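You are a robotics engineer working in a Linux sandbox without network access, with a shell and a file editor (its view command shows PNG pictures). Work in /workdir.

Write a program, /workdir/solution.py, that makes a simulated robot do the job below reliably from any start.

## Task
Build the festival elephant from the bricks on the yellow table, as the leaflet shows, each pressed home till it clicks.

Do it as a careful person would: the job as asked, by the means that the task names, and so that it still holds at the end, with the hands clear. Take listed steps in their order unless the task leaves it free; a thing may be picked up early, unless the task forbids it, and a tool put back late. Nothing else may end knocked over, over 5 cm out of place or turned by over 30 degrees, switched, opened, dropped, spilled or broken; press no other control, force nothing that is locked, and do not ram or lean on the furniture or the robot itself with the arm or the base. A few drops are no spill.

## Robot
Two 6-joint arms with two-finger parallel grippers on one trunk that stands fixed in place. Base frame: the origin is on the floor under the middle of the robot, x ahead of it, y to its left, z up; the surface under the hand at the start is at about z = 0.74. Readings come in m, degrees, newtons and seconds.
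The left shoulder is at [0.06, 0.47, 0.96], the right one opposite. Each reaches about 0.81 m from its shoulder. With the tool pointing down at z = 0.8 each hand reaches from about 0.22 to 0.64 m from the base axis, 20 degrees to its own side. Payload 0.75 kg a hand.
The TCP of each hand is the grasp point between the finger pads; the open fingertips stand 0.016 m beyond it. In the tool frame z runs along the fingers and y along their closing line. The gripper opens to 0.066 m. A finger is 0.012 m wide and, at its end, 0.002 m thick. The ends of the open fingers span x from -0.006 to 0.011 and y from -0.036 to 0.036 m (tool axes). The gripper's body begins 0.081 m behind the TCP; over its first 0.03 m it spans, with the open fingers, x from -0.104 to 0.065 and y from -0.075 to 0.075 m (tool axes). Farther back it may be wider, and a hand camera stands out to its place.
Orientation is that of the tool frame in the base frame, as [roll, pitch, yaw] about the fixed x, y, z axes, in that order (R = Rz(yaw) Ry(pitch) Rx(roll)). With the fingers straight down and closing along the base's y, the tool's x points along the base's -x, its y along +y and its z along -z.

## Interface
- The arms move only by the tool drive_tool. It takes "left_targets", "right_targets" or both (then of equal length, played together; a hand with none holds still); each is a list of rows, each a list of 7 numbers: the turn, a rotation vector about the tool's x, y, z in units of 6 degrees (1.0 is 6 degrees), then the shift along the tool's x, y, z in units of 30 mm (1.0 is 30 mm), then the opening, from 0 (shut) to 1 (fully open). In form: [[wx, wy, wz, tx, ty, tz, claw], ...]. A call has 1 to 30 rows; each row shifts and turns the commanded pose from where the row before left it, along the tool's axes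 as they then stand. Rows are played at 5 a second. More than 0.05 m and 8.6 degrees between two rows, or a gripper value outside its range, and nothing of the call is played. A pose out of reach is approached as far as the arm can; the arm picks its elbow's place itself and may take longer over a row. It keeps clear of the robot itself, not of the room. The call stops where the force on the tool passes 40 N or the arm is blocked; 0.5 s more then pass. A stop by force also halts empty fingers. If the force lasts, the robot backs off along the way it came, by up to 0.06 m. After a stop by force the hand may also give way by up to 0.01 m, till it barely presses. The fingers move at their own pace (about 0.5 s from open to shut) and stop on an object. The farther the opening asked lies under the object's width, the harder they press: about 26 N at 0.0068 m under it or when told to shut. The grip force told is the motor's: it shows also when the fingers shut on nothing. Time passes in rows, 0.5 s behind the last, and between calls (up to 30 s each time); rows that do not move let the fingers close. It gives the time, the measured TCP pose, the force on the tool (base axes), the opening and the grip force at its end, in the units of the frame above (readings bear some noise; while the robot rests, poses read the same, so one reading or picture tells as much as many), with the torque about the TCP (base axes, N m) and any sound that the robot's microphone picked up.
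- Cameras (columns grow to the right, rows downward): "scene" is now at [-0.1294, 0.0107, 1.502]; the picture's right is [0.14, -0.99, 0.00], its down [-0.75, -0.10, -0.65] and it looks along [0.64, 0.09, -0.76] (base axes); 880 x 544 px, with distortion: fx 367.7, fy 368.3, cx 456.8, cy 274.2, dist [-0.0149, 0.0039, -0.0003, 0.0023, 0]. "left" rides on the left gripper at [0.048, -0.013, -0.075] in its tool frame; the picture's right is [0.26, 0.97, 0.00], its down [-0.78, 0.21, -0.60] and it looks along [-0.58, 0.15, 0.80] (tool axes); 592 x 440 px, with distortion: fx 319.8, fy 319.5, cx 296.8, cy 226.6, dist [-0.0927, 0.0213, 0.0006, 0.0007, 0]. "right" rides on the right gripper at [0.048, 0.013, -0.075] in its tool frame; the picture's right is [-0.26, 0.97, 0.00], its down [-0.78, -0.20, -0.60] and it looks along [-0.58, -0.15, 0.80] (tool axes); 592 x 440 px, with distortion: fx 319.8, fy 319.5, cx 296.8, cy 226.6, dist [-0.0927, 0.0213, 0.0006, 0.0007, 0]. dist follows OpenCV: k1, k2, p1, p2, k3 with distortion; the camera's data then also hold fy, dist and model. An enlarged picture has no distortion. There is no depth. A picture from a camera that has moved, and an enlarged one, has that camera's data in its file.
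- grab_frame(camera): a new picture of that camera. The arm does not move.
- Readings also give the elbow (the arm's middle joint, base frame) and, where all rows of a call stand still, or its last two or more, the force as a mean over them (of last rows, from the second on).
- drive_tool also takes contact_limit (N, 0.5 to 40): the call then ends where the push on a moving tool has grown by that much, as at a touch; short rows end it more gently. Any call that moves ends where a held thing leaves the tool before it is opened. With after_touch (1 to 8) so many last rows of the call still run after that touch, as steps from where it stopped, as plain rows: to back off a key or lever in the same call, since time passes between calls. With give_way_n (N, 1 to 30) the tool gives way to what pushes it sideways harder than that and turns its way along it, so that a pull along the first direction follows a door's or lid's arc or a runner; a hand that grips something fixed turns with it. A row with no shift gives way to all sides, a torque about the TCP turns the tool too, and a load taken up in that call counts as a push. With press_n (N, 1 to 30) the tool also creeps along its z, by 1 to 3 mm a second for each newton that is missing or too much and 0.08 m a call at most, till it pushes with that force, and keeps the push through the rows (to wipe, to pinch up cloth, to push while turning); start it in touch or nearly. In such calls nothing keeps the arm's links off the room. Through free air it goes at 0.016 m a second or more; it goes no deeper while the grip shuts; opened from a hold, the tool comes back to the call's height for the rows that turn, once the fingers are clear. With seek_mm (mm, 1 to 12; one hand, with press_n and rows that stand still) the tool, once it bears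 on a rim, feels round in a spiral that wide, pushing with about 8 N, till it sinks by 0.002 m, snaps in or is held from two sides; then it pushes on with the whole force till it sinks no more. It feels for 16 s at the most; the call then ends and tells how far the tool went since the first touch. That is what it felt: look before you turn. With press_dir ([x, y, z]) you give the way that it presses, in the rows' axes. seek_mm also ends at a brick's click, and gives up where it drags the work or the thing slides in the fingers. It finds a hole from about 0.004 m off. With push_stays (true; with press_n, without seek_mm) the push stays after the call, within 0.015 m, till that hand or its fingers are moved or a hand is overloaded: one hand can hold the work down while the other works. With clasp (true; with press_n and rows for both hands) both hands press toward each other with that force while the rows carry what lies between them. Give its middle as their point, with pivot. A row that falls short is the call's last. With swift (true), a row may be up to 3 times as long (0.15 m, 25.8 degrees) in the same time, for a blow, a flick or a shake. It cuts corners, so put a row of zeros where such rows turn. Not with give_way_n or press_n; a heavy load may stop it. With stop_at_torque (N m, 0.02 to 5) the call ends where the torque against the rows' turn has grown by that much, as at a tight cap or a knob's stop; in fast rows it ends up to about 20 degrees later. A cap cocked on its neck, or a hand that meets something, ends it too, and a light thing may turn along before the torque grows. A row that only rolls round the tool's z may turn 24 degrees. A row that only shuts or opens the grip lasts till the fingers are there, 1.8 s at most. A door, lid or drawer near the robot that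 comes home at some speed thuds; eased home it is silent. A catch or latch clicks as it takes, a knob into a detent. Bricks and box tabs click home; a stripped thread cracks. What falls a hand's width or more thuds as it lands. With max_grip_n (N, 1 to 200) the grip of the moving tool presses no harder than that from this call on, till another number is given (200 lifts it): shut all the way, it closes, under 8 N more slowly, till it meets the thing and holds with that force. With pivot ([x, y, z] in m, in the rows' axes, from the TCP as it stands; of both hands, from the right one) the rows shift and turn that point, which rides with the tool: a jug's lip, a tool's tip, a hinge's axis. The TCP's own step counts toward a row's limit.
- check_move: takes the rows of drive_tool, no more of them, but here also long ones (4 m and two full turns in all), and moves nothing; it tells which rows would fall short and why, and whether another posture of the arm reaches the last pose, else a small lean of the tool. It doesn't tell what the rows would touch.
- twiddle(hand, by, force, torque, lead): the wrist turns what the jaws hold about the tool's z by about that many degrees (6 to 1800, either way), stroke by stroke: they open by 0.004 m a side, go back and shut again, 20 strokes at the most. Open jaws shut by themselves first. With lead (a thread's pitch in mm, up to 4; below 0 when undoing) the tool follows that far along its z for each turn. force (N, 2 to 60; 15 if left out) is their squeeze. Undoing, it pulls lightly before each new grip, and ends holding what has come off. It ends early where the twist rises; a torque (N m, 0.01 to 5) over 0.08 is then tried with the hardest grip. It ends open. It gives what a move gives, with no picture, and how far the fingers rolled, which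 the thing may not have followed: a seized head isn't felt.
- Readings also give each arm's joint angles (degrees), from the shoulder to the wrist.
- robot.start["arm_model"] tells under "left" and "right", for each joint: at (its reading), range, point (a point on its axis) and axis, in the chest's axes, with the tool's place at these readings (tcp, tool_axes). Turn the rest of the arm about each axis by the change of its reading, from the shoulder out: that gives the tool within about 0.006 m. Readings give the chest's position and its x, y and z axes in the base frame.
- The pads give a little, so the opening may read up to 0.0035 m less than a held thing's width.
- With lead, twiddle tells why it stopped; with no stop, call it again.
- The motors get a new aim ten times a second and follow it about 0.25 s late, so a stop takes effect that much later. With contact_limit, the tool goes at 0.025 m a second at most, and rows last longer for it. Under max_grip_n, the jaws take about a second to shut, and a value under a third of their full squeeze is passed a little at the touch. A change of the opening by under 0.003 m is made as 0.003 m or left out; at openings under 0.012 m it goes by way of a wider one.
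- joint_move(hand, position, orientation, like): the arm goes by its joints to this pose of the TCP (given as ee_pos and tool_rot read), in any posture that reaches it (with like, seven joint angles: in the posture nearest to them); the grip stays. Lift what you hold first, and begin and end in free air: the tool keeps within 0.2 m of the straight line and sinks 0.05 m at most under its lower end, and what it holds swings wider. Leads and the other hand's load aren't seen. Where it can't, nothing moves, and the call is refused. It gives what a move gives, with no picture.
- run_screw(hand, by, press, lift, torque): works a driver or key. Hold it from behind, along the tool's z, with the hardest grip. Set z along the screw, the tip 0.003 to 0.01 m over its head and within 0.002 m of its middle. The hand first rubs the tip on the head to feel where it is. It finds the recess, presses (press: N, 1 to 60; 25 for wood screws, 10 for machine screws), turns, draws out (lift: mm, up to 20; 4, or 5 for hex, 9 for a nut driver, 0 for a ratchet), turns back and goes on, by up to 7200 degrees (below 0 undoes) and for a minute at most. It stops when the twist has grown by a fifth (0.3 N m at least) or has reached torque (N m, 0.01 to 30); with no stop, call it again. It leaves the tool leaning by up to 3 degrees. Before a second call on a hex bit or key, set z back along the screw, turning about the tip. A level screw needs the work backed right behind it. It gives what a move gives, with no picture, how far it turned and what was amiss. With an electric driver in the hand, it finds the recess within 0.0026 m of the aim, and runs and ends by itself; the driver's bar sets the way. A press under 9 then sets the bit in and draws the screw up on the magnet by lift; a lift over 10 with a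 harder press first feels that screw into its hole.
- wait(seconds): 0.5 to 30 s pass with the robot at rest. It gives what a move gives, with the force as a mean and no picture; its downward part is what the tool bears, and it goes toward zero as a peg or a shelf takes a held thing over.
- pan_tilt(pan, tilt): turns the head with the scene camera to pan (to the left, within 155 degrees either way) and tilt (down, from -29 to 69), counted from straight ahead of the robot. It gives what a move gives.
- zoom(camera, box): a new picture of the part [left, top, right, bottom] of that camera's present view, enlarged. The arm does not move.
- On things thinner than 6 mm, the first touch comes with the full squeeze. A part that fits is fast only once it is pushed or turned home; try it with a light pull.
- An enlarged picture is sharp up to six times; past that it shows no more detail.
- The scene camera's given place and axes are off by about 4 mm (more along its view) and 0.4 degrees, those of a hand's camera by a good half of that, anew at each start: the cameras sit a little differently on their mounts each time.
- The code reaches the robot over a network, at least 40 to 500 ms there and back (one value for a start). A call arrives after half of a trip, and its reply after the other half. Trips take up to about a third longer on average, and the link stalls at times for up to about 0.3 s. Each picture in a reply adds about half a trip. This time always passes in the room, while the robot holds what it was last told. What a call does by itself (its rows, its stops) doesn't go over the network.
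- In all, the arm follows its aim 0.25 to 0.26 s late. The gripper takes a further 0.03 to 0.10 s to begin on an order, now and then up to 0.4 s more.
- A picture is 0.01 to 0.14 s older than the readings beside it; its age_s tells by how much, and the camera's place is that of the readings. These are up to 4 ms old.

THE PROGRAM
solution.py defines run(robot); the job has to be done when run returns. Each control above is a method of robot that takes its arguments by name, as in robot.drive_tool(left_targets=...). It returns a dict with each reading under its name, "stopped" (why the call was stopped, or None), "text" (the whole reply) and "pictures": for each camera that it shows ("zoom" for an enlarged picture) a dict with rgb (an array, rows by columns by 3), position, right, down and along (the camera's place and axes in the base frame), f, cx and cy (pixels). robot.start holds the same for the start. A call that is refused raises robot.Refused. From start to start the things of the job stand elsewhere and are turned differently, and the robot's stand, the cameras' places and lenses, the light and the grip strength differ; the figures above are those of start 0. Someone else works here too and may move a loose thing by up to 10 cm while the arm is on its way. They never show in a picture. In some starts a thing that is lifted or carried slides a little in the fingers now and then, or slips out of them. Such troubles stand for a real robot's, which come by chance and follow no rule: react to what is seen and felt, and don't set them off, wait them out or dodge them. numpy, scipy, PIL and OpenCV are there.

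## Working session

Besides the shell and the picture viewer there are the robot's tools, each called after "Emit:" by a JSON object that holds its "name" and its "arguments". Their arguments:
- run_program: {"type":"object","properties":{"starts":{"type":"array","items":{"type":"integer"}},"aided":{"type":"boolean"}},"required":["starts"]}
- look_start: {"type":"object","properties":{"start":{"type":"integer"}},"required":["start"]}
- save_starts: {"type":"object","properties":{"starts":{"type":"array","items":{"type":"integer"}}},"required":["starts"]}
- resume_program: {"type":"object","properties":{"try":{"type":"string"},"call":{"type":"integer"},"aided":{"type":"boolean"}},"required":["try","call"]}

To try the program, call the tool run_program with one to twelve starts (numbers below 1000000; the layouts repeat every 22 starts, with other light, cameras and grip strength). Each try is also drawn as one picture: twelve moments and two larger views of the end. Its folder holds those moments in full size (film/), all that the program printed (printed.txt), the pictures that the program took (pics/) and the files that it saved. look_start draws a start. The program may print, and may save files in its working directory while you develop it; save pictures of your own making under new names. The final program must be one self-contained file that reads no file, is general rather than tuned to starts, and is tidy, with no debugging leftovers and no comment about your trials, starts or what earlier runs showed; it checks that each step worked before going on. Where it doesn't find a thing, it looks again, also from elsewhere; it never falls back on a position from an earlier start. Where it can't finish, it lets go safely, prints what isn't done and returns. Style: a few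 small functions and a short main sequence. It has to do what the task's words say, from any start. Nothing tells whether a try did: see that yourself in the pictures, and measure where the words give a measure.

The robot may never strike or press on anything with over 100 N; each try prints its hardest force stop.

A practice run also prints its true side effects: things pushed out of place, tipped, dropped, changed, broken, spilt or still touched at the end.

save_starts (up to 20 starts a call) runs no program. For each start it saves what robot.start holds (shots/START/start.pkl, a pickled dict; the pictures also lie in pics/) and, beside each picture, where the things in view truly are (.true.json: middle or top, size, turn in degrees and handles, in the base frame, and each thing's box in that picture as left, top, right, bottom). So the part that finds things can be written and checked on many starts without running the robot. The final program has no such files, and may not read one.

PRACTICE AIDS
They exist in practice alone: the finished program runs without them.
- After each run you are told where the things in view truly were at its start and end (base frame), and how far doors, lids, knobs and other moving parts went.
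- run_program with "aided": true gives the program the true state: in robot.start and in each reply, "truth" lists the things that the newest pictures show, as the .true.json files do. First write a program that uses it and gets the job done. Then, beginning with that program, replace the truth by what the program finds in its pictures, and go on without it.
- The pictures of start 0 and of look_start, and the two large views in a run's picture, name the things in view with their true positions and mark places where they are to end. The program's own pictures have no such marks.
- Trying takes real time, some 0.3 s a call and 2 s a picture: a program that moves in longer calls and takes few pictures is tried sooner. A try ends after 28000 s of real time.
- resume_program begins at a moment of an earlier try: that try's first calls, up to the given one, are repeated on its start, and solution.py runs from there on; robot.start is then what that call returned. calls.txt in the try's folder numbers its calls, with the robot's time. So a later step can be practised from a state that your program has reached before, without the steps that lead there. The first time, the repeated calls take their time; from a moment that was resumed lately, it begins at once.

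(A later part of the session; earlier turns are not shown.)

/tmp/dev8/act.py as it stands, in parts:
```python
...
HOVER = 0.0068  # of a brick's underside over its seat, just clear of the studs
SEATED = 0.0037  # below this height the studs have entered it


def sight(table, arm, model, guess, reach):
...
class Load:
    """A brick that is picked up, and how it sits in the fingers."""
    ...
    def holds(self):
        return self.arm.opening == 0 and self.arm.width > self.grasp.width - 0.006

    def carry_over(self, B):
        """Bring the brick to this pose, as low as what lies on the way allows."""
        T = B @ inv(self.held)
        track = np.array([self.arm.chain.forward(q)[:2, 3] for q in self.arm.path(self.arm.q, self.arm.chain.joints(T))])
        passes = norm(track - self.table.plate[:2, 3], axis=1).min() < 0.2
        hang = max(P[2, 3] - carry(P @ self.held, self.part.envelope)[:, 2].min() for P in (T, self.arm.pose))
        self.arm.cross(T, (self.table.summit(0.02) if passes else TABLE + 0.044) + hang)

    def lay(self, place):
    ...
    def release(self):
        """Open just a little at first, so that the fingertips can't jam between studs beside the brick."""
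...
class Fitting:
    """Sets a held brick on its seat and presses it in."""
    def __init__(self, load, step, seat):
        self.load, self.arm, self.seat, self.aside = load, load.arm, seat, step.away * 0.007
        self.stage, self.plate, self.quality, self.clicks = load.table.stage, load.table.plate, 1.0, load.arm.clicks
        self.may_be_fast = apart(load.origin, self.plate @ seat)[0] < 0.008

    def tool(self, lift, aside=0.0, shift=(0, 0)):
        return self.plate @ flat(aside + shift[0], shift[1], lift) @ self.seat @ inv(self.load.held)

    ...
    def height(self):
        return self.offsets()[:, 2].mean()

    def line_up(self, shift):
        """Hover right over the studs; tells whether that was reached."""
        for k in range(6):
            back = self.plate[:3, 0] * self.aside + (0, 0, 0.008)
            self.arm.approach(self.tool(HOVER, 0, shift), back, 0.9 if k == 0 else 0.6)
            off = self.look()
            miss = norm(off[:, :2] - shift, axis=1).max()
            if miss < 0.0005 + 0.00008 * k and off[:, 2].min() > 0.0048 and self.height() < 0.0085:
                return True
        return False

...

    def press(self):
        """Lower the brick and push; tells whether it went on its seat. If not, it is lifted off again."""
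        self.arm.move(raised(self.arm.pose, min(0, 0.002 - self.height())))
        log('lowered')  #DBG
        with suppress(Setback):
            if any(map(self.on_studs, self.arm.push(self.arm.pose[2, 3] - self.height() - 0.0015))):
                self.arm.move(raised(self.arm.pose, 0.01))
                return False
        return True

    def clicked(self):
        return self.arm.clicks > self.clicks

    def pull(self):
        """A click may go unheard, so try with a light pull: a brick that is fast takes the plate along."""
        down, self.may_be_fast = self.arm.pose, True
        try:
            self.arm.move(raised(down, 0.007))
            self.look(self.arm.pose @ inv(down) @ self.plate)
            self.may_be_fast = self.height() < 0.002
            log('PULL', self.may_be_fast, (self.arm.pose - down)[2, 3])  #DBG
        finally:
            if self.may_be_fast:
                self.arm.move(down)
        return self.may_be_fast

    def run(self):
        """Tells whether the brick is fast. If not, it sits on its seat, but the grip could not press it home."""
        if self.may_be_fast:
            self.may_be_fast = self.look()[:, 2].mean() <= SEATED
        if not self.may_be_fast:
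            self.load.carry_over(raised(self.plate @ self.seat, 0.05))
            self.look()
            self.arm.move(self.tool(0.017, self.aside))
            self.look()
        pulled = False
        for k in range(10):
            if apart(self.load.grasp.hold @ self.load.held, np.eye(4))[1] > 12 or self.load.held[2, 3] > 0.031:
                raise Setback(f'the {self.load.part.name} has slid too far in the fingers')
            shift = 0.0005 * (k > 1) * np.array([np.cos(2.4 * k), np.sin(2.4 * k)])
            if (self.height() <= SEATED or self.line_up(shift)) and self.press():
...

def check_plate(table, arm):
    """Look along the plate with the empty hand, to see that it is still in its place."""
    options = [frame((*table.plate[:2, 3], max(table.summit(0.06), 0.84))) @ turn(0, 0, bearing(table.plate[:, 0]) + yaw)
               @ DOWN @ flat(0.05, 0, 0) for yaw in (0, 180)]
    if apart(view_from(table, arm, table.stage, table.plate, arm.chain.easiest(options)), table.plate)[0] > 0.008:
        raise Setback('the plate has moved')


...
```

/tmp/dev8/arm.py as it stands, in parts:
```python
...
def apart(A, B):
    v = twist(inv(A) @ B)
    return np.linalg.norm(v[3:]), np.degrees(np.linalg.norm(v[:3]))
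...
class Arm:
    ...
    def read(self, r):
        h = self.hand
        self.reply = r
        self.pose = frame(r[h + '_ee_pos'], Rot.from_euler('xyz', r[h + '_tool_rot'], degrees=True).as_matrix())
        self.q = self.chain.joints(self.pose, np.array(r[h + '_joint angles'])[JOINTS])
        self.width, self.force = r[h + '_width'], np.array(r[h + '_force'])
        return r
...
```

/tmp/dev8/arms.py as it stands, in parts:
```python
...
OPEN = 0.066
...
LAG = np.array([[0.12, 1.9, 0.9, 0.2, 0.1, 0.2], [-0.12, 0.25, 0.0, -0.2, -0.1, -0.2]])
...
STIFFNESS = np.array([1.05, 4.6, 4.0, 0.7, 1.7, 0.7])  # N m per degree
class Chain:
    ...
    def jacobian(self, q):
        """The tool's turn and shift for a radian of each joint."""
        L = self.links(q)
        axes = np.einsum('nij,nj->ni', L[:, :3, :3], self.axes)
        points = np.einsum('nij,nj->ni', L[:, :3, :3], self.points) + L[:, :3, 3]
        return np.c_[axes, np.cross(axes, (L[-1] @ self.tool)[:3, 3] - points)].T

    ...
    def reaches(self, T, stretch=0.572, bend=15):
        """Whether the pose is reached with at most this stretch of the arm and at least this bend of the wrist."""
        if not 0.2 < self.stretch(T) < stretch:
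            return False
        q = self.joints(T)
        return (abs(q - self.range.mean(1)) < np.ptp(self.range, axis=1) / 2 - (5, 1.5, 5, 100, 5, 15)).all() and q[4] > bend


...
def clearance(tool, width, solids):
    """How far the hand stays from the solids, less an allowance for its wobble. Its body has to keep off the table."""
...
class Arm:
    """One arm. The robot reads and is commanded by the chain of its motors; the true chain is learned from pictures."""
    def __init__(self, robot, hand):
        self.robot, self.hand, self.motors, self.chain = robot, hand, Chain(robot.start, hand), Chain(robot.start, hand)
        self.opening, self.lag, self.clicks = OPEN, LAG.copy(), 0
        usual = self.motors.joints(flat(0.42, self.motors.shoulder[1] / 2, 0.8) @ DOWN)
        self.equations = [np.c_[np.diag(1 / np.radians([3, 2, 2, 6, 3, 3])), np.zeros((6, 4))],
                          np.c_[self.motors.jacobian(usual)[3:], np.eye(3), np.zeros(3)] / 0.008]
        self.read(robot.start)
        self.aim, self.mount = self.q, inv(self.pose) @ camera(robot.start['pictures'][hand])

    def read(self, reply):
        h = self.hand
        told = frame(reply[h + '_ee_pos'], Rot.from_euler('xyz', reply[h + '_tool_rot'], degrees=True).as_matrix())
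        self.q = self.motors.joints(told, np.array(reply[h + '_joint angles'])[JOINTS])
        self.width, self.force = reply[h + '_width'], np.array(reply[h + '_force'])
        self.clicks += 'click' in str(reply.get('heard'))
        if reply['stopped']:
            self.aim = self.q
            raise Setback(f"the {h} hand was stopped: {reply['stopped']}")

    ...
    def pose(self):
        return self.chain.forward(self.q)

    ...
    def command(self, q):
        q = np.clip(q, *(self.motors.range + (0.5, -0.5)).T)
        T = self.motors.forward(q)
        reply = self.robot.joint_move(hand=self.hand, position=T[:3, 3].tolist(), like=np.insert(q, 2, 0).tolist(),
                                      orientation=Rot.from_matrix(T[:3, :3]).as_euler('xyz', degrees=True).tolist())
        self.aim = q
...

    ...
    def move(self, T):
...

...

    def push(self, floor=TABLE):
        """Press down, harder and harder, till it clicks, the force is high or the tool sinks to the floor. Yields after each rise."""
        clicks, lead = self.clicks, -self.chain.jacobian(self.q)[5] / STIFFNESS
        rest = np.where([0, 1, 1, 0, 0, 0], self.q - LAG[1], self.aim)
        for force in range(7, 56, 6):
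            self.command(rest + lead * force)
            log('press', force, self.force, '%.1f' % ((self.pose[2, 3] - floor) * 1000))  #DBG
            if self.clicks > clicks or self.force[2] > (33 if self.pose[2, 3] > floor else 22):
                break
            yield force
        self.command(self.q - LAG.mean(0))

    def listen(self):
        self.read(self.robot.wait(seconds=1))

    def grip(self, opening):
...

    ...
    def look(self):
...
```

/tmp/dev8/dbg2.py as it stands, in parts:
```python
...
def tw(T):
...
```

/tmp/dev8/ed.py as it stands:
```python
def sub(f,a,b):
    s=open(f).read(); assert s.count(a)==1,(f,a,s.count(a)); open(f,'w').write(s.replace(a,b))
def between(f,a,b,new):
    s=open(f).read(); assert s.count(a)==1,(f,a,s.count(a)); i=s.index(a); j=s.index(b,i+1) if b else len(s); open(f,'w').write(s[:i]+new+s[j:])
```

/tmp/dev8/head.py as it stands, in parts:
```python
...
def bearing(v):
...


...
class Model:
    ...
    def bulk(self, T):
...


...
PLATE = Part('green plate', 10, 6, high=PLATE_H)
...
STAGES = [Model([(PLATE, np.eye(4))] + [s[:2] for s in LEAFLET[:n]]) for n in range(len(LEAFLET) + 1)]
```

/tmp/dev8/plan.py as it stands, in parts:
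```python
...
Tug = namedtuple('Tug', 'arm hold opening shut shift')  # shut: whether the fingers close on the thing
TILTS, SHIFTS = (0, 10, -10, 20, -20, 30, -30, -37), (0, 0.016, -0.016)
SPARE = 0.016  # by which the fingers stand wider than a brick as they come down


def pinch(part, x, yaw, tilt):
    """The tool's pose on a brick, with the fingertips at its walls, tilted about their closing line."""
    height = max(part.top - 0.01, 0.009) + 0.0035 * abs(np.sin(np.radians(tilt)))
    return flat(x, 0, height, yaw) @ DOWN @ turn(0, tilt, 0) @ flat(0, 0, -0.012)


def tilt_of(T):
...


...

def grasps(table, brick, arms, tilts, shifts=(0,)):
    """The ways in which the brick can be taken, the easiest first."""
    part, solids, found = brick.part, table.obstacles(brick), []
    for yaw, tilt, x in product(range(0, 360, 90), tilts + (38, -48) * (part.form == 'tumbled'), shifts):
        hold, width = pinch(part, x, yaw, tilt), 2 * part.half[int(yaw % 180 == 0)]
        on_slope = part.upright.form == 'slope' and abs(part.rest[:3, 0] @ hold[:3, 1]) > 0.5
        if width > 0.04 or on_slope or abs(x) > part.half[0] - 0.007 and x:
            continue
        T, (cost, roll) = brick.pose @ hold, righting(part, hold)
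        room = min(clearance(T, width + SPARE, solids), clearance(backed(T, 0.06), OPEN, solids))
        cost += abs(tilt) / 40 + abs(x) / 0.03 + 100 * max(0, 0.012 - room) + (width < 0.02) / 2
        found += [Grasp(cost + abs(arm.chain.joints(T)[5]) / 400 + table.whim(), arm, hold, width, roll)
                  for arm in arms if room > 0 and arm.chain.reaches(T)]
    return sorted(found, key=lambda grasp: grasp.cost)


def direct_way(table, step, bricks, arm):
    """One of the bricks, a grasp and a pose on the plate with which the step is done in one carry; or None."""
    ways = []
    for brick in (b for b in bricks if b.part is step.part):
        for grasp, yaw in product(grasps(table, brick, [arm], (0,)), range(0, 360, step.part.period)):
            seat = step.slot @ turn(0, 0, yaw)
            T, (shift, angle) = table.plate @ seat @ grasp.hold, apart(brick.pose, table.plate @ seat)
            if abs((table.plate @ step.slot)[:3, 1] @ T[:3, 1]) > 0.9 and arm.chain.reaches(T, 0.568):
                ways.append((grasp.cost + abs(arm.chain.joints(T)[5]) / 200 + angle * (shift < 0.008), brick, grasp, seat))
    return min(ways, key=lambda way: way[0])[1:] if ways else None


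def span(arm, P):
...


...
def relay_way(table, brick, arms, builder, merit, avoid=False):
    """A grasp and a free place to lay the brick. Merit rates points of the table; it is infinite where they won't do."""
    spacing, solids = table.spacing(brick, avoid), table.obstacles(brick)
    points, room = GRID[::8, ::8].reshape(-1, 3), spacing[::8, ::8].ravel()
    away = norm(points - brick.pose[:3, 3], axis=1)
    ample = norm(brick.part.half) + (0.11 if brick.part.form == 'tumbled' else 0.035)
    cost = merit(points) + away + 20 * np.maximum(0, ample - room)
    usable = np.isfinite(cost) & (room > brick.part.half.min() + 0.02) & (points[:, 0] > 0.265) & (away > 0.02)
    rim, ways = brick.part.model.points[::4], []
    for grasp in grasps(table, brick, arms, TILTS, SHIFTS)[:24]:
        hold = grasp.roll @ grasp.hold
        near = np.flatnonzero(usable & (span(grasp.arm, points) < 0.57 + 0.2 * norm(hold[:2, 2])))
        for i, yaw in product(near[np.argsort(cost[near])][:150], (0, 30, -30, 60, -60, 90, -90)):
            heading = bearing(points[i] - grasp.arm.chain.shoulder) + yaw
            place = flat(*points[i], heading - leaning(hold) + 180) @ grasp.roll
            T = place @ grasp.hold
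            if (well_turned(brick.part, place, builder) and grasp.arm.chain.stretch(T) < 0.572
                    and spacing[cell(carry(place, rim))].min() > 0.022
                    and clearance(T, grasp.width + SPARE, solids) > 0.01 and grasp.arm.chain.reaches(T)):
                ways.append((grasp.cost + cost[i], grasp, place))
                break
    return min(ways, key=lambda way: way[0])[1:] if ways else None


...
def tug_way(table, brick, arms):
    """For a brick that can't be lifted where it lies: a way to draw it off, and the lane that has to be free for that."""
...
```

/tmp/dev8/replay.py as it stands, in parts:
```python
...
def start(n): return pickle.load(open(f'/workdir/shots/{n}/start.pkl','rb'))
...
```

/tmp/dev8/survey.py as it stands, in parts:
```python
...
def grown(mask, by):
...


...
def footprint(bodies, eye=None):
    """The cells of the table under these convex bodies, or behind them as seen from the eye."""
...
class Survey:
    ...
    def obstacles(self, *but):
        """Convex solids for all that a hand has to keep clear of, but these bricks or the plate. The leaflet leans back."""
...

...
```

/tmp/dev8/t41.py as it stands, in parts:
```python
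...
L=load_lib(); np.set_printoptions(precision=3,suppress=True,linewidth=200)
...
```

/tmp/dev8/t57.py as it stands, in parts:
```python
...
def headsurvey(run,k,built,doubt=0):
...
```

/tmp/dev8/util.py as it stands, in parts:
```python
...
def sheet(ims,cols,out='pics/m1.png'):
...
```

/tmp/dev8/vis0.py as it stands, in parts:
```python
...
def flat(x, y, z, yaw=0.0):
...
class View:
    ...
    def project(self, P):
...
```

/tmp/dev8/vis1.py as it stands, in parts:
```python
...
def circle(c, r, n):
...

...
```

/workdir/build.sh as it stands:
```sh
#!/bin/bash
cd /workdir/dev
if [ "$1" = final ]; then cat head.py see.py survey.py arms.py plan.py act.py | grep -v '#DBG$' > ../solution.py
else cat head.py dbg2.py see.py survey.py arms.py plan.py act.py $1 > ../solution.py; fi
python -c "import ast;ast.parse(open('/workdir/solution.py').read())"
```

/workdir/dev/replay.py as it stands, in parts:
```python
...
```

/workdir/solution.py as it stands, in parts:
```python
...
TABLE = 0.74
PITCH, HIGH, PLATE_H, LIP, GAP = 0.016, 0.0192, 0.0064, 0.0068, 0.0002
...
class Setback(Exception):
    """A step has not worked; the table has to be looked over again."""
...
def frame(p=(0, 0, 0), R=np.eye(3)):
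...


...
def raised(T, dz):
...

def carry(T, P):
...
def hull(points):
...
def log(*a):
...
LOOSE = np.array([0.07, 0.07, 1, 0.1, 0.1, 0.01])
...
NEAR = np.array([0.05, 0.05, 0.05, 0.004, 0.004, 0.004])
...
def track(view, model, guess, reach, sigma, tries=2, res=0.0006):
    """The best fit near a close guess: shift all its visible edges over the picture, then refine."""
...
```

View /workdir/pics/m1.png

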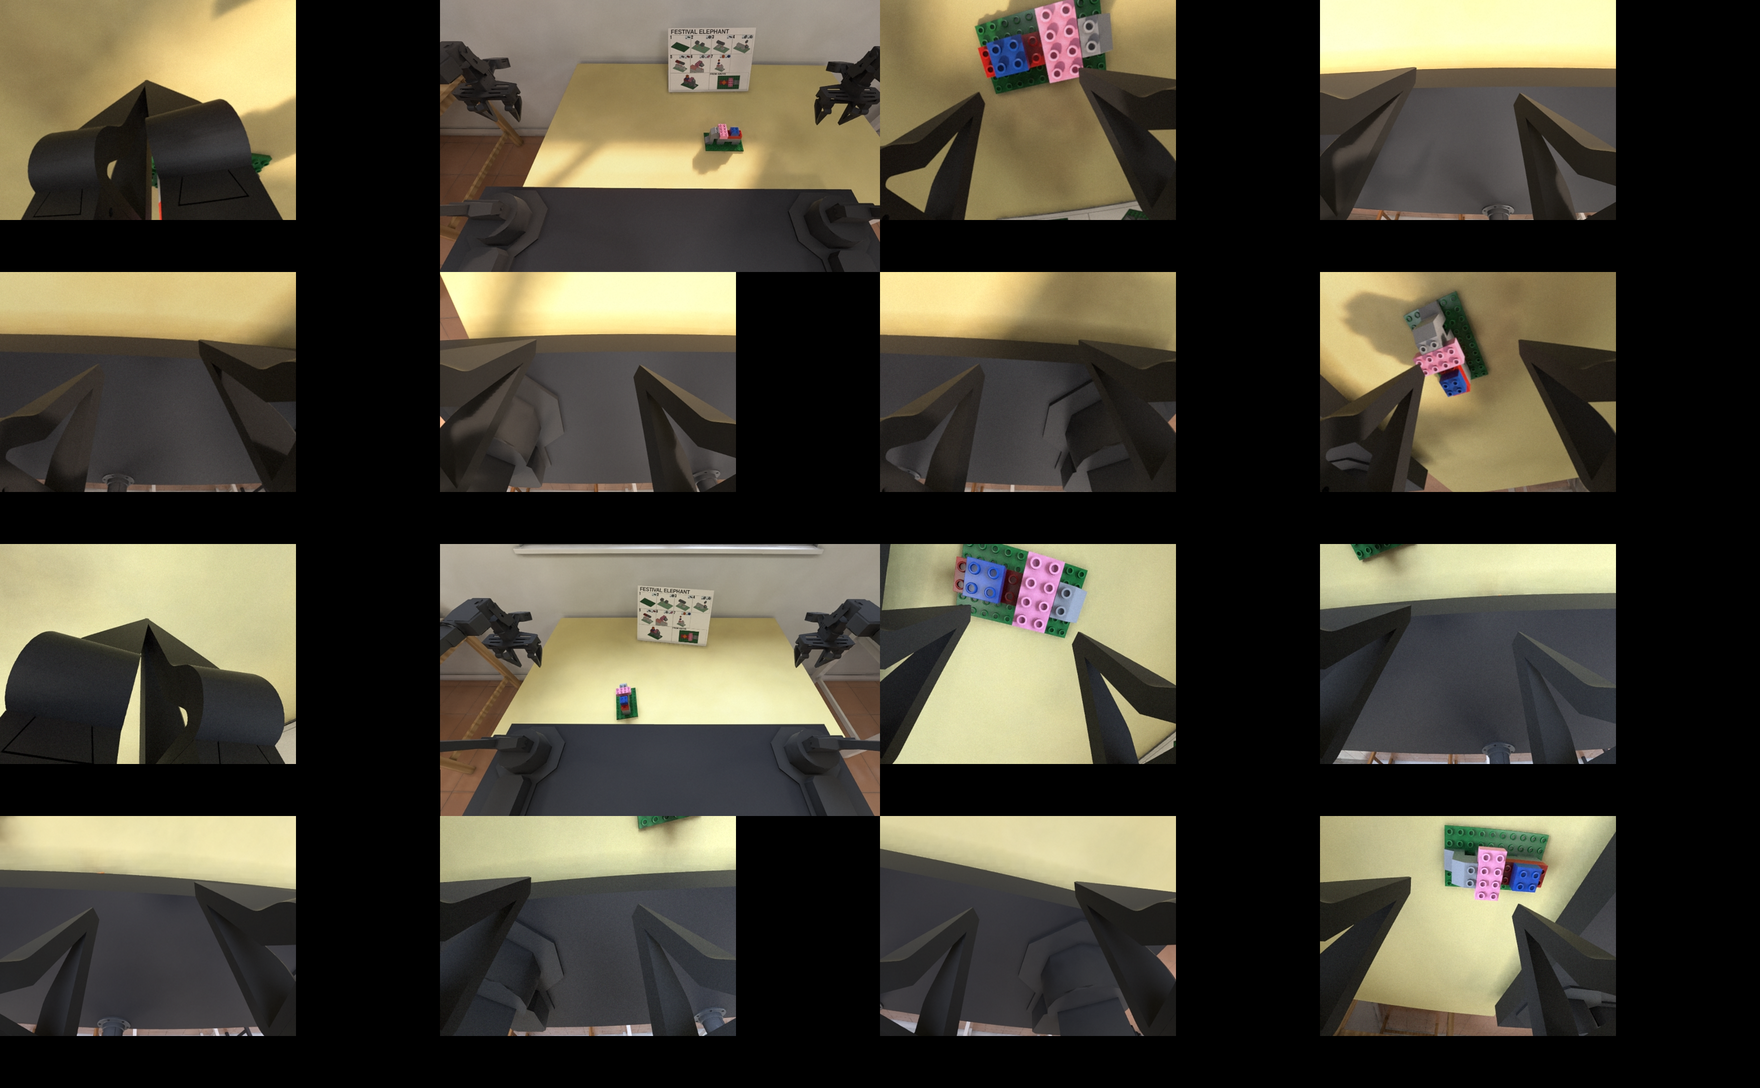

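```bash
cd /workdir; python summ.py 051_start89 | cut -c1-170 | grep -n "" | tail -28 | head -18; cat dev/t57.py dev/t61.py; grep SURVEY runs/051_start89/log.txt | tail -2 | cut -c1-250
```

```text
5:   40 !! the grey 2x2 slipped out <unk>
6:54 RELAY tumbled 2x2 [.522 -.372] roll 89 right t-48 [.444 -.512]: s86 s74 s62 s59 s68 G <unk>
7:87 RELAY tumbled 2x2 [.441 -.522] roll 80 right t30 [.431 -.555]: s46 s48 s45 s45 G s9
8:118 PUT 0 2x2 right [.379 -.093]: s86 s84 s82 G....Lpp*p s88
9:157 PUT 1 2x2 right [.425 -.534]: s83 s79 s76 G....Lp*p
10:193 RELAY 2x6 [.399 .196] roll 0 left t0 [.314 -.028]: s87 s87 s87 G s88
11:221 PUT 2 2x6 right [.316 -.027]: s87 s85 s87 G
12:   231 !! the grey 2x6 slipped out s88
13:247 PUT 2 2x6 right [.393 -.148]: s85 s87 s87 G...Lp.pp*p
14:284 RELAY slope [.412 .01 ] roll 0 right t-10 [.378 -.028]: s81 s78 s8 G s85
15:313 PUT 3 slope right [.379 -.029]: s75 s75 s77 G...Lpppp*p s84
16:353 PUT 4 1x2 right [.467 -.097]: s83 s83 s76 G....L*p
17:389 RELAY red 2x4 [.631 -.216] roll 0 right t-30 [.57 -.284]: s86 s85 s85 G s84
18:418 PUT 5 red 2x4 right [.572 -.287]: s91 s88 s86 G
19:   429 !! the red 2x4 slipped out <unk>
20:   443 !! no way is found to take the tumbled red 2x4 <unk>
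21:   452 !! no way is found to take the tumbled red 2x4 <unk>
22:   461 !! no way is found to take the tumbled red 2x4 <unk>
from replay import *
from util import sheet
import time
from t41 import draw,L
L.log=lambda *a:0
def handview(run,S,k,hand):
    b=by_call(run); p=pic(b[k])
    mount=L.inv(L.Chain(S,hand).forward(L.Chain(S,hand).joints(L.frame(S[hand+'_ee_pos'],L.Rot.from_euler('xyz',S[hand+'_tool_rot'],degrees=True).as_matrix()),np.array(S[hand+'_joint angles'])[L.JOINTS])))@L.camera(S['pictures'][hand])
    told=L.camera(p)@L.inv(mount); m=L.Chain(S,hand); q=m.joints(told)
    log=open(f'/workdir/runs/{run}/log.txt').read().splitlines(); cur=None
    c=L.Chain(S,hand)
    for l in log:
        n=int(l[1:].split()[0])
        if n>k: break
        mm=re.search(r'(PUT|RELAY|PLATE|TUG).* (left|right) ',l)
        if mm: cur=mm.group(2)
        if ' bias ' in l and cur==hand and 'green plate' not in prev:
            v=[float(x) for x in re.findall(r'-?\d+\.\d*',l.split('bias')[1])]; c.bias=np.r_[np.radians(v[:6]),np.array(v[6:])/1000]
        prev=l
    T=c.forward(q)
    return L.View(p,L.finger_solids(T,0.066),T@L.inv(told))
def headsurvey(run,k,built,doubt=0):
    b=by_call(run); ks=[j for j in sorted(b) if j<=k and b[j].endswith('zoom.png')][-8:]
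    return L.Survey(L.mosaic([pic(b[j]) for j in ks]),built,doubt)
if __name__=='__main__':
    run='040_start93'; S=start(93); ims=[]
    for k in (750,782,827,852,884):
        H=headsurvey(run,k,8); v=handview(run,S,k,'left'); t0=time.time(); del L.DEBUG[:]
        s=L.Survey(v,8,head=H); print(k,round(s.fit.quality,2),[(b.part.name,b.pose[:3,3]) for b in s.bricks],round(time.time()-t0),L.DEBUG[-3:])
        ims.append(v.rgb)
        for b in s.bricks: ims.append(draw(v,b.part.model,b.pose,3,220))
    sheet(ims,4,'../pics/m1.png')
from t57 import *
L.log=print
class Ld:
    def __init__(s,*a): pass
    def lay(s,p): pass
L.Load=Ld; L.draw=lambda *a:0; L.put_on=lambda *a:0; L.check_plate=lambda *a:0
H=headsurvey('040_start89',713,10); print(H.plate[:2,3],L.bearing(H.plate[:,0]),[(b.part.name,L.tw(L.inv(H.plate)@b.pose),b.pose[:2,3]) for b in H.bricks],len(H.unknown))
R=type('R',(),{'start':start(89)})(); arms=[L.Arm(R,h) for h in ('left','right')]
try: L.advance(H,arms)
except L.Setback as e: print(e)
v=H.view; im=v.rgb.copy(); uv=v.project(L.GRID).astype(int)
for m,c in ((H.large,(255,0,0)),(np.any(H.unknown,0),(0,0,255))):
    p=uv[::2,::2][m[::2,::2]]; p=p[(p[:,0]>=0)&(p[:,0]<im.shape[1])&(p[:,1]>=0)&(p[:,1]<im.shape[0])]
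    for x,y in p: cv2.circle(im,(int(x),int(y)),1,c,-1)
sheet([im[:,1100:]],1,'../pics/m1.png')
print(L.grasps(H,H.bricks[0],arms,L.TILTS))
[551 1519s] SURVEY 5 plate q 0.83 [ 0.447 -0.298] 6 [('tumbled red 2x4', array([ 0., -0., -1.]), '(514.4 -341.8 736.5 | -3.1 2.7 -109.0)')] unknown []
[560 1563s] SURVEY 5 plate q 0.83 [ 0.447 -0.298] 6 [('tumbled red 2x4', array([ 0., -0., -1.]), '(514.0 -341.0 740.0 | 0.0 0.0 71.8)')] unknown []
```

```bash
cd /workdir/dev && cat > t72.py <<'E'
from t57 import *
L.log=print
H=headsurvey('051_start89',443,5); print(H.plate[:2,3],L.bearing(H.plate[:,0]),[(b.part.name,L.tw(L.inv(H.plate)@b.pose),b.pose[:2,3]) for b in H.bricks],len(H.unknown))
import pickle
v=H.view; im=v.rgb.copy(); uv=v.project(L.GRID).astype(int)
for m,c in ((H.large,(255,0,0)),):
    p=uv[::2,::2][m[::2,::2]]; p=p[(p[:,0]>=0)&(p[:,0]<im.shape[1])&(p[:,1]>=0)&(p[:,1]<im.shape[0])]
    for x,y in p: cv2.circle(im,(int(x),int(y)),1,c,-1)
sheet([cv2.resize(im[200:,1100:],None,fx=0.7,fy=0.7)],1,'../pics/m1.png')
E
python t72.py; cat sim2.py
```

```text
[ 0.447 -0.298] 86.86275761070415 [('pink 2x4', '(-234.9 -187.1 0.0 | 0.0 0.0 41.9)', array([ 0.621, -0.543])), ('grey 2x4', '(121.0 130.4 0.0 | 0.0 0.0 11.6)', array([ 0.324, -0.17 ])), ('blue 2x2', '(356.0 -2.5 0.0 | 0.0 0.0 4.8)', array([0.469, 0.057])), ('grey slope', '(195.6 -88.1 0.0 | 0.0 0.0 139.5)', array([ 0.546, -0.108])), ('orange round', '(-101.7 -114.4 0.0 | 0.0 0.0 -17.1)', array([ 0.556, -0.406])), ('tumbled red 2x4', '(-39.3 -69.3 0.0 | 0.0 0.0 164.9)', array([ 0.514, -0.341]))] 0
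"""Planner-only: one brick dropped at random, at a random stage."""
from sim import *
def one(seed):
    rng=np.random.default_rng(seed); n=int(rng.integers(10)); W=World(str(n)); W.built=int(rng.integers(11)); W.rng=rng
    R=type('R',(),{'start':start(n)})(); arms=[L.Arm(R,h) for h in ('left','right')]
    a,o=arms if rng.random()<.5 else arms[::-1]
    P=L.GRID.reshape(-1,3); P=P[L.handy(P,a,o)&(abs(P[:,1])<0.33)]
    for _ in range(50):
        W.plate=L.flat(*P[rng.integers(len(P))],rng.uniform(0,360))
        if not (L.footprint(L.STAGES[0].bulk(W.plate))&W.large).any(): break
    busy=L.grown(L.footprint(L.STAGES[0].bulk(W.plate)),0.018)
    need=L.Counter(s.part for s in L.LEAFLET[W.built+1:]); keep=[]
    for b in W.bricks:
        if need[b.part]>0 and not (L.footprint(b.part.model.bulk(b.pose))&busy).any(): keep.append(b); need[b.part]-=1
    part=L.LEAFLET[W.built].part; keep=[b for b in keep if b.part is not part]; forms=[part]+part.tumbles()[:4]; form=forms[rng.integers(len(forms))]
    busy=L.footprint(L.STAGES[0].bulk(W.plate)+[P for b in keep for P in b.part.model.bulk(b.pose)])|(W.large&(L.GRID[...,0]>0.4))
    while True:
        p=np.r_[rng.uniform(0.19,0.62),rng.uniform(-.5,.5)] if seed%2 else W.plate[:2,3]+rng.normal(0,0.07,2)
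        T=L.flat(*p,L.TABLE,rng.uniform(0,360))
        if p[0]>0.19 and min(L.span(x,T[:3,3]) for x in arms)<0.66 and not (L.footprint(form.model.bulk(T))&busy).any(): break
    W.bricks=keep+[L.Brick(form,T)]; acts=[]; first=(form.name,form.rest[:3,2].round(),T[:2,3],round(L.bearing(T[:,0])),'rel',(L.inv(W.plate)@T)[:2,3])
    def drop(b): W.bricks=[x for x in W.bricks if x is not b]
    def settle(part,B):
        forms=[part]+part.tumbles(); bestf=None
        for f in forms:
            for yaw in range(0,360,part.period if part.form!='round' else 10):
                T=B@L.turn(0,0,yaw)@L.inv(f.rest); s=T[2,2]+0.3*(f is part)
                if bestf is None or s>bestf[0]: bestf=(s,f,T)
        return L.Brick(bestf[1],L.level(bestf[2]))
    class Load:
        def __init__(s,table,b,g): s.b=b; s.g=g
        def lay(s,place): drop(s.b); W.bricks.append(settle(s.b.part.upright,L.flat(*rng.normal(0,.002,2),0)@place@s.b.part.rest)); acts.append('r%s%d'%(s.g.arm.hand[0],L.apart(s.g.roll,np.eye(4))[1])+'*'*(s.b.part.upright is part))
    def draw(table,model,pose,tug):
        new=L.frame(tug.shift*0.88)@pose@L.turn(0,0,rng.normal(0,5))
        if model.main is L.PLATE: W.plate=new; acts.append('PLATE%d'%(100*L.norm(tug.shift)))
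        else:
            b=[b for b in W.bricks if b.pose is pose][0]; drop(b); W.bricks.append(L.Brick(b.part,new)); acts.append(('TUG' if tug.shut else 'HOOK')+'%d'%round(L.tilt_of(tug.hold)))
    L.check_plate=lambda *a:None; L.lookouts=lambda *a:[]
    L.Load,L.draw,L.put_on,L.log=Load,draw,lambda *a:0,lambda *a:0
    fails=0;t0=time.time();ok=False;why=''
    while fails<4 and len(acts)<20 and not ok:
        t=Fake(W); t.doubt=fails+1
        try: ok=L.advance(t,arms)
        except L.Setback as e: fails+=1; why=str(e); acts.append('!')
    if not ok or len(acts)>6 or '-v' in sys.argv: print(seed,'OK' if ok else 'FAIL',W.built,first,' '.join(acts),why[:25],'%ds'%(time.time()-t0),flush=True)
    return ok,W,arms
if __name__=='__main__':
    a,b=map(int,sys.argv[1:3]); print('ok',sum(one(s)[0] for s in range(a,b)),'of',b-a)
```

View /workdir/pics/m1.png

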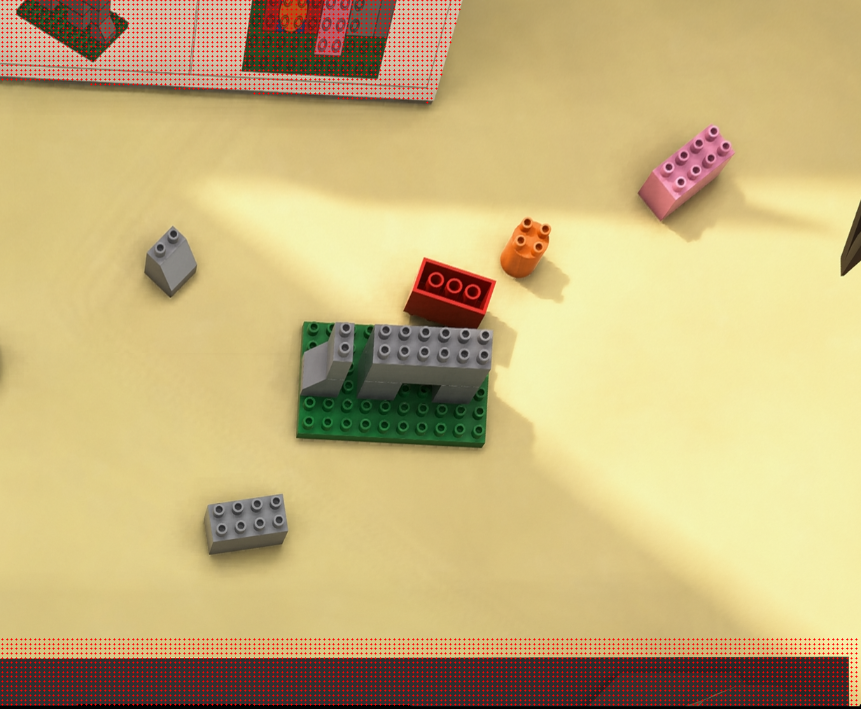

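```bash
cd /workdir/dev && cat > t72.py <<'E'
from t57 import *
L.log=print
H=headsurvey('051_start89',443,5,1)
R=type('R',(),{'start':start(89)})(); arms=[L.Arm(R,h) for h in ('left','right')]
b=H.bricks[-1]
G=L.grasps(H,b,arms,L.TILTS,L.SHIFTS)
for g in G: print(g.arm.hand,round(g.cost,1),L.tw(g.hold),round(L.tilt_of(g.hold)),L.apart(g.roll,np.eye(4))[1])
print('tug',L.tug_way(H,b,arms))
merit=lambda P: np.where(abs(L.span(arms[1], P) - 0.41) < 0.135, 0, np.inf)
print(L.relay_way(H,b,arms,arms[1],merit))
S=H.obstacles(b)
for x in L.SHIFTS:
  for yaw in (0,180):
    print(x,yaw,[(t,round(1000*L.clearance(b.pose@L.pinch(b.part,x,yaw,t),0.0476,S),1),int(arms[1].chain.reaches(b.pose@L.pinch(b.part,x,yaw,t)))) for t in L.TILTS])
E
python t72.py | sed 's/np.float64//g'
```

```text
tug None
None
0 0 [(0, (-4.9), 1), (10, (-5.0), 1), (-10, (-3.5), 1), (20, (-4.8), 1), (-20, (-3.4), 1), (30, (-4.5), 1), (-30, (-3.6), 1), (-37, (-3.7), 1)]
0 180 [(0, (-4.9), 1), (10, (-3.5), 1), (-10, (-5.0), 1), (20, (-3.4), 1), (-20, (-4.8), 1), (30, (-3.6), 1), (-30, (-4.5), 1), (-37, (-4.2), 1)]
0.016 0 [(0, (-5.1), 1), (10, (-5.5), 1), (-10, (-5.5), 1), (20, (-5.6), 1), (-20, (-5.6), 1), (30, (-5.6), 1), (-30, (-5.6), 1), (-37, (-5.4), 1)]
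0.016 180 [(0, (-5.1), 1), (10, (-5.5), 1), (-10, (-5.5), 1), (20, (-5.6), 1), (-20, (-5.6), 1), (30, (-5.6), 1), (-30, (-5.6), 1), (-37, (-5.4), 1)]
-0.016 0 [(0, (-1.8), 1), (10, (-1.8), 1), (-10, (-0.8), 1), (20, (-1.7), 1), (-20, (-0.3), 1), (30, (-1.4), 1), (-30, (-0.5), 1), (-37, (-0.6), 1)]
-0.016 180 [(0, (-1.8), 1), (10, (-0.8), 1), (-10, (-1.8), 1), (20, (-0.3), 1), (-20, (-1.7), 1), (30, (-0.5), 1), (-30, (-1.4), 1), (-37, (-2.0), 1)]
```

```bash
cd /workdir/dev && python - <<'E'
from ed import *
f='arms.py'
sub(f,"self.opening, self.lag, self.clicks = OPEN, LAG.copy(), 0\n","self.opening, self.lag = OPEN, LAG.copy()\n        self.click = np.inf  # the tool's height at the last click, unless something has popped off since\n")
sub(f,"""        self.clicks += 'click' in str(reply.get('heard'))
""","""        heard = str(reply.get('heard'))
        self.click = np.inf if 'pop' in heard else self.pose[2, 3] if 'click' in heard else self.click
""")
between(f,"    def push(self, floor=TABLE):","    def listen",'''    def push(self, most, high=np.inf, low=TABLE):
        """Press down harder and harder, up to the most force, and yield after each rise.

        It ends early at a click with the tool under high, and when it sinks under low, as the grip slides."""
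        lead = -self.chain.jacobian(self.q)[5] / STIFFNESS
        rest = np.where([0, 1, 1, 0, 0, 0], self.q - LAG[1], self.aim)
        for force in range(7, 62, 6):
            self.command(rest + lead * force)
            log('press', force, self.force, '%.1f' % ((self.pose[2, 3] - low) * 1000))  #DBG
            if self.click < high or self.force[2] > (most if self.pose[2, 3] > low else 22):
                break
            yield force
        self.command(self.q - LAG.mean(0))

''')
f='act.py'
sub(f,"SEATED = 0.0037  # below this height the studs have entered it\n","SEATED = 0.0037  # below this height the studs have entered it\nHOME = 0.0025  # a click that is heard above this height comes from another brick\n")
sub(f,"""        self.stage, self.plate, self.quality, self.clicks = load.table.stage, load.table.plate, 1.0, load.arm.clicks
        self.may_be_fast = apart(load.origin, self.plate @ seat)[0] < 0.008
""","""        self.stage, self.plate, self.quality = load.table.stage, load.table.plate, 1.0
        self.found_seated = apart(load.origin, self.plate @ seat)[0] < 0.008
        self.arm.click, self.down = np.inf, TABLE  # down: the tool's height with the brick home
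""")
sub(f,'''        """Hover right over the studs; tells whether that was reached."""''','''        """Hover right over the studs; tells whether that was reached, or the brick is found to stick on them."""''')
sub(f,"""            if miss < 0.0005 + 0.00008 * k and off[:, 2].min() > 0.0048 and self.height() < 0.0085:
""","""            if miss < 0.0005 + 0.00008 * k and off[:, 2].min() > 0.0048 and self.height() < 0.0085 or self.height() < HOME:
""")
between(f,"    def press(self):","def check_plate",'''    def press(self):
        """Lower the brick and push; tells whether it went on its seat. If not, it is lifted off again."""
        self.arm.move(raised(self.arm.pose, min(0, 0.002 - self.height())))
        self.down = self.arm.pose[2, 3] - self.height()
        log('lowered')  #DBG
        with suppress(Setback):
            if any(map(self.on_studs, self.arm.push(30, self.down + HOME, self.down - 0.0015))):
                self.arm.move(raised(self.arm.pose, 0.01))
                return False
        return True

    def clicked(self):
        return self.arm.click < self.down + HOME

    def set_on(self):
        """Bring the brick on its seat and press it in, as far as the grip bears that."""
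        if self.found_seated:
            self.found_seated = self.look()[:, 2].mean() <= SEATED
        if not self.found_seated:
            self.load.carry_over(raised(self.plate @ self.seat, 0.05))
            self.look()
            self.arm.move(self.tool(0.017, self.aside))
            self.look()
        for k in range(10):
            if apart(self.load.grasp.hold @ self.load.held, np.eye(4))[1] > 12 or self.load.held[2, 3] > 0.031:
                raise Setback(f'the {self.load.part.name} has slid too far in the fingers')
            shift = 0.0005 * (k > 1) * np.array([np.cos(2.4 * k), np.sin(2.4 * k)])
            if (self.height() <= SEATED or self.line_up(shift)) and self.press():
                return
        raise Setback(f'the {self.load.part.name} does not go on its studs')

    def check_seat(self):
        """See that the brick, which has been let go, sits on its seat."""
        view, part = self.arm.look(), self.load.part
        fit = track(view, part.model, self.plate @ self.seat, 0.005, NEAR)
        view.blockers.append(hull(carry(fit.pose, part.envelope * 1.06)))
        self.plate = track(view, self.stage, self.plate, 0.005, LOOSE).pose
        log('seat', round(fit.quality, 2), tw(inv(self.plate @ self.seat) @ fit.pose))  #DBG
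        if fit.quality < 0.55 or apart(fit.pose, self.plate @ self.seat)[0] > SEATED:
            raise Setback(f'the {part.name} is not on its seat')

    def thumb(self):
        """Press the brick home with the fingertips on its studs, which bear more than the grip."""
        arm, part, self.arm.click = self.arm, self.load.part, np.inf
        log('THUMB', part.name)  #DBG
        for dx in (0, PITCH, -PITCH) if part.half[0] > 0.02 else (0, 0):
            self.check_seat()
            T = frame(carry(self.plate @ self.seat, part.studs.mean(0) + (dx, 0, 0.018)), self.tool(0)[:3, :3])
            arm.grip(0.014)
            arm.move(raised(T, 0.012))
            arm.move(T)
            with suppress(Setback):
                list(arm.push(35))
            arm.move(raised(T, 0.03))
            arm.grip(OPEN)
            if arm.click < np.inf:
                return
        self.check_seat()
        print(f'No click was heard from the {part.name}, but it is down on its seat and was pressed as hard as is safe.')


def put_on(table, step, brick, grasp, seat):
    load = Load(table, brick, grasp)
    fitting = Fitting(load, step, seat)
    try:
        fitting.set_on()
    except Setback:
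        if fitting.found_seated or load.arm.click < np.inf:
            load.release()
        elif load.holds():
            load.lay(load.origin)
        raise
    load.release()
    if not fitting.clicked():
        fitting.thumb()


''')
E
cat > r11.py <<'E'

_push = Arm.push
def push(self, most, high=np.inf, low=TABLE):
    if most < 33:
        for f in _push(self, 11, high, low): yield f
    else:
        for f in _push(self, most, high, low): yield f
Arm.push = push
E
cd .. && ./build.sh && grep -n "clicks\|may_be_fast" solution.py; cat dev/sim.py | head -50
```

```text
"""Planner-only simulation on true layouts (N) or reshuffled ones (N:seed)."""
from replay import *
from util import KIND
import time
L=load_lib(); np.set_printoptions(precision=3,suppress=True,linewidth=200)
PARTS={s.part.name:s.part for s in L.LEAFLET}
EYE=np.array([-0.13,0,1.5])
def layout(n):
    th={}
    for f in glob.glob(f'/workdir/shots/{n}/pics/*.true.json'):
        for t in json.load(open(f))['things']: th[(t['name'],tuple(t['centre']))]=t
    bricks=[];leaf=None
    for t in th.values():
        T=L.flat(*t['centre'][:2],L.TABLE,t['yaw'])
        if 'plate' in t['name']: plate=T
        elif 'leaflet' in t['name']: leaf=t
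        elif t['name'] in KIND:
            p=PARTS[KIND[t['name']]]
            bricks.append(L.Brick(p,T))
    return plate,bricks,pickle.load(open('/workdir/dev/leaf.pkl','rb'))[n]
class Eye: eye=EYE
class Fake(L.Survey):
    def __init__(s,W):
        s.view=Eye; s.built=W.built; s.stage=L.STAGES[W.built]; s.doubt=0; s.plate=W.plate; s.bricks=list(W.bricks); s.unknown=[]; s.head=None
        s.shown=W.shown; s.large=W.large
        s.bare=s.shown&~s.large&~L.footprint([P for b in s.bricks for P in b.part.model.bulk(b.pose)]+s.stage.bulk(s.plate),EYE)
class World:
    def __init__(W,spec):
        n,*seed=map(int,spec.split(':')); W.plate,W.bricks,leaf=layout(n); W.built=0; W.rng=np.random.default_rng(seed or [0]); W.n=n
        W.shown=~L.hidden(EYE,L.GRID,[L.PLATFORM])&(L.GRID[...,0]<0.86)
        W.large=(abs(L.GRID[...,1])>0.66)|~W.shown
        c=np.array(leaf['centre']) if n<10 else np.r_[max(b.pose[0,3] for b in W.bricks)+0.1,np.mean([b.pose[1,3] for b in W.bricks])]; F=L.flat(*c[:2],L.TABLE,leaf['yaw']+90 if abs(L.wrap(leaf['yaw']+90))<90 else leaf['yaw']-90); W.leaf=F
        foot=L.carry(F,L.box((-0.035,0.1),(-0.19,0.19),(0,0.26))); W.large|=L.footprint([foot],EYE)
        if seed:
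            spots=[b.pose for b in W.bricks]; out=[]
            for s in sorted(L.LEAFLET,key=lambda s:W.rng.random()):
                for _ in range(3000):
                    p=spots[W.rng.integers(len(spots))][:3,3]+np.r_[W.rng.normal(0,0.03,2),0]; T=L.flat(*p,W.rng.uniform(0,360))
                    if min(np.hypot(p[0]-.06,abs(p[1])-.47),9)>0.715 or p[0]<0.215: continue
                    m=L.grown(L.footprint(s.part.model.bulk(T)),0.016)
                    if not (m&(L.footprint([P for b in out for P in b.part.model.bulk(b.pose)]+L.STAGES[0].bulk(W.plate))|L.grown(L.footprint([foot]),0.01))).any() and L.carry(T,s.part.corners)[:,0].min()>0.19: break
                out.append(L.Brick(s.part,T))
            W.bricks=out
def simulate(spec):
    W=World(spec); acts=[]
    R=type('R',(),{'start':start(W.n)})(); arms=[L.Arm(R,h) for h in ('left','right')]
    def drop(b): W.bricks=[x for x in W.bricks if x is not b]
    class Load:
        def __init__(s,table,b,g): s.b=b; s.g=g
        def lay(s,place): drop(s.b); W.bricks.append(L.Brick(s.b.part,place@L.flat(*W.rng.normal(0,.002,2),0,W.rng.normal(0,1)))); acts.append('r'+s.g.arm.hand[0]+'%d'%round(np.degrees(np.arccos(min(1,-s.g.hold[2,2])))))
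```

```bash
cd /workdir/dev && python - <<'E'
from ed import *
sub('act.py',"            T = frame(carry(self.plate @ self.seat, part.studs.mean(0) + (dx, 0, 0.018)), self.tool(0)[:3, :3])\n",
"            T = self.plate @ self.seat @ frame(part.studs.mean(0) + (dx, 0, 0.018), self.load.grasp.hold[:3, :3])\n")
s=open('sim2.py').read()
s=s.replace("""        T=L.flat(*p,L.TABLE,rng.uniform(0,360))
        if p[0]>0.19""","""        T=L.flat(*p,L.TABLE,rng.uniform(0,360))
        if seed>=10000:
            T=W.plate@L.flat(*rng.uniform(-.14,.14,2),0,rng.uniform(0,360)); p=T[:2,3]; fp=L.footprint(form.model.bulk(T))
            if seed>=20000:
                T=L.raised(T,L.PLATE_H+L.STUD)
                if (abs((L.inv(W.plate)@T)[:2,3])<L.PLATE.half-0.004).all() and not (fp&L.footprint(L.STAGES[W.built].bulk(W.plate)[1:]+[P for b in keep for P in b.part.model.bulk(b.pose)])).any(): break
                continue
            if not (L.grown(fp,0.006)&L.footprint(L.STAGES[0].bulk(W.plate))).any(): continue
        if p[0]>0.19""")
open('sim2.py','w').write(s)
E
cd .. && ./build.sh && cd dev && (OMP_NUM_THREADS=1 timeout 550 python sim2.py 10000 10060 > /tmp/a.txt 2>&1 & OMP_NUM_THREADS=1 timeout 550 python sim2.py 20000 20060 > /tmp/b.txt 2>&1; wait; cat /tmp/a.txt /tmp/b.txt | sed 's/array//g' | cut -c1-220)
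```

```text
10002 FAIL 6 ('tumbled grey 2x4', ([ 0., -0., -1.]), ([0.48 , 0.267]), 99, 'rel', ([0.105, 0.005])) rr0 ! ! ! ! no way is found to take t 5s
ok 59 of 60
20010 FAIL 7 ('tumbled pink 2x4', ([ 0., -1.,  0.]), ([0.431, 0.209]), -94, 'rel', ([-0.012,  0.042])) rr0 ! ! ! ! no way is found to take t 9s
20017 FAIL 5 ('tumbled red 2x4', ([ 0., -0., -1.]), ([ 0.419, -0.336]), -42, 'rel', ([0.033, 0.042])) ! ! ! ! no way is found to take t 4s
20043 FAIL 6 ('grey 2x4', ([0., 0., 1.]), ([0.458, 0.273]), 160, 'rel', ([ 0.003, -0.043])) rr0 ! ! ! ! no way is found to take t 4s
ok 57 of 60
```

```bash
cd /workdir/dev && python - <<'E'
from ed import *
f='plan.py'
sub(f,"TILTS, SHIFTS = (0, 10, -10, 20, -20, 30, -30, -37), (0, 0.016, -0.016)\n","TILTS = (0, 10, -10, 20, -20, 30, -30, -37)\nSHIFTS = list(product((0, PITCH, -PITCH), (0, 0.006)))  # of a grasp: along the brick, and up to clear the plate\n")
sub(f,"def pinch(part, x, yaw, tilt):","def pinch(part, x, up, yaw, tilt):")
sub(f,"    height = max(part.top - 0.01, 0.009) + 0.0035 * abs(np.sin(np.radians(tilt)))\n","    height = max(part.top - 0.01, 0.009) + max(up, 0.0035 * abs(np.sin(np.radians(tilt))))\n")
sub(f,"def grasps(table, brick, arms, tilts, shifts=(0,)):","def grasps(table, brick, arms, tilts=TILTS, shifts=SHIFTS):")
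sub(f,"    for yaw, tilt, x in product(range(0, 360, 90)","    for yaw, tilt, (x, up) in product(range(0, 360, 90)")
sub(f,"pinch(part, x, yaw, tilt), 2 *","pinch(part, x, up, yaw, tilt), 2 *")
sub(f,"abs(x) / 0.03 + 100 * max","abs(x) / 0.03 + up / 0.002 + 100 * max")
sub(f,"grasps(table, brick, [arm], (0,))","grasps(table, brick, [arm], (0,), [(0, 0)])")
sub(f,"grasps(table, brick, arms, TILTS, SHIFTS)","grasps(table, brick, arms)")
sub('act.py',"grasps(table, brick, arms, TILTS, SHIFTS)","grasps(table, brick, arms)")
E
cd .. && ./build.sh && cd dev && sed -i '/^S=H.obst/,$d' t72.py && python t72.py | cut -c1-200 | head; (OMP_NUM_THREADS=1 timeout 550 python sim2.py 10000 10080 > /tmp/a.txt 2>&1 & OMP_NUM_THREADS=1 timeout 550 python sim2.py 20000 20080 > /tmp/b.txt 2>&1; wait; cat /tmp/a.txt /tmp/b.txt | sed 's/array//g' | cut -c1-220)
```

```text
right 5.3 (-20.1 0.0 30.8 | 177.3 -0.0 31.3) 20 89.99999999999999
right 5.5 (-22.0 0.0 29.9 | 173.9 -0.0 46.6) 30 89.99999999999999
right 5.6 (-18.1 0.0 31.3 | 179.3 -0.0 15.7) 10 80.0
right 5.9 (-23.4 0.0 29.0 | 170.2 -0.0 58.6) 38 89.99999999999999
right 6.1 (-23.2 0.0 29.1 | 0.0 143.0 0.0) -37 89.99999999999999
right 6.3 (-22.0 0.0 29.9 | 0.0 150.0 0.0) -30 84.99999999999999
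right 6.4 (-10.0 0.0 29.9 | -0.0 -150.0 -0.0) 30 80.0
right 6.6 (-8.8 -0.0 29.1 | -170.7 0.0 57.1) -37 80.0
right 10.3 (0.0 0.0 31.5 | 180.0 -0.0 0.0) 0 0.0
right 10.7 (-16.0 0.0 31.5 | 180.0 -0.0 0.0) 0 0.0
10002 FAIL 6 ('tumbled grey 2x4', ([ 0., -0., -1.]), ([0.48 , 0.267]), 99, 'rel', ([0.105, 0.005])) rr0 ! ! ! ! no way is found to take t 8s
ok 79 of 80
20010 FAIL 7 ('tumbled pink 2x4', ([ 0., -1.,  0.]), ([0.431, 0.209]), -94, 'rel', ([-0.012,  0.042])) rr0 ! ! ! ! no way is found to take t 11s
20017 FAIL 5 ('tumbled red 2x4', ([ 0., -0., -1.]), ([ 0.419, -0.336]), -42, 'rel', ([0.033, 0.042])) ! ! ! ! no way is found to take t 6s
20042 OK 8 ('tumbled grey slope', ([-1.,  0., -1.]), ([0.421, 0.326]), 46, 'rel', ([-0.05 ,  0.039])) rl0* rl0* rl0* rl0* rl0* rl0* rl0* rl84*  2s
20043 FAIL 6 ('grey 2x4', ([0., 0., 1.]), ([0.458, 0.273]), 160, 'rel', ([ 0.003, -0.043])) rr0 ! ! ! ! no way is found to take t 4s
20060 FAIL 6 ('grey 2x4', ([0., 0., 1.]), ([ 0.323, -0.231]), -70, 'rel', ([0.024, 0.04 ])) ! ! ! ! no way is found to take t 7s
20075 FAIL 5 ('red 2x4', ([0., 0., 1.]), ([0.365, 0.232]), 28, 'rel', ([-0.026,  0.041])) rl0 rl0 ! ! ! ! no way is found to take t 7s
ok 75 of 80
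```

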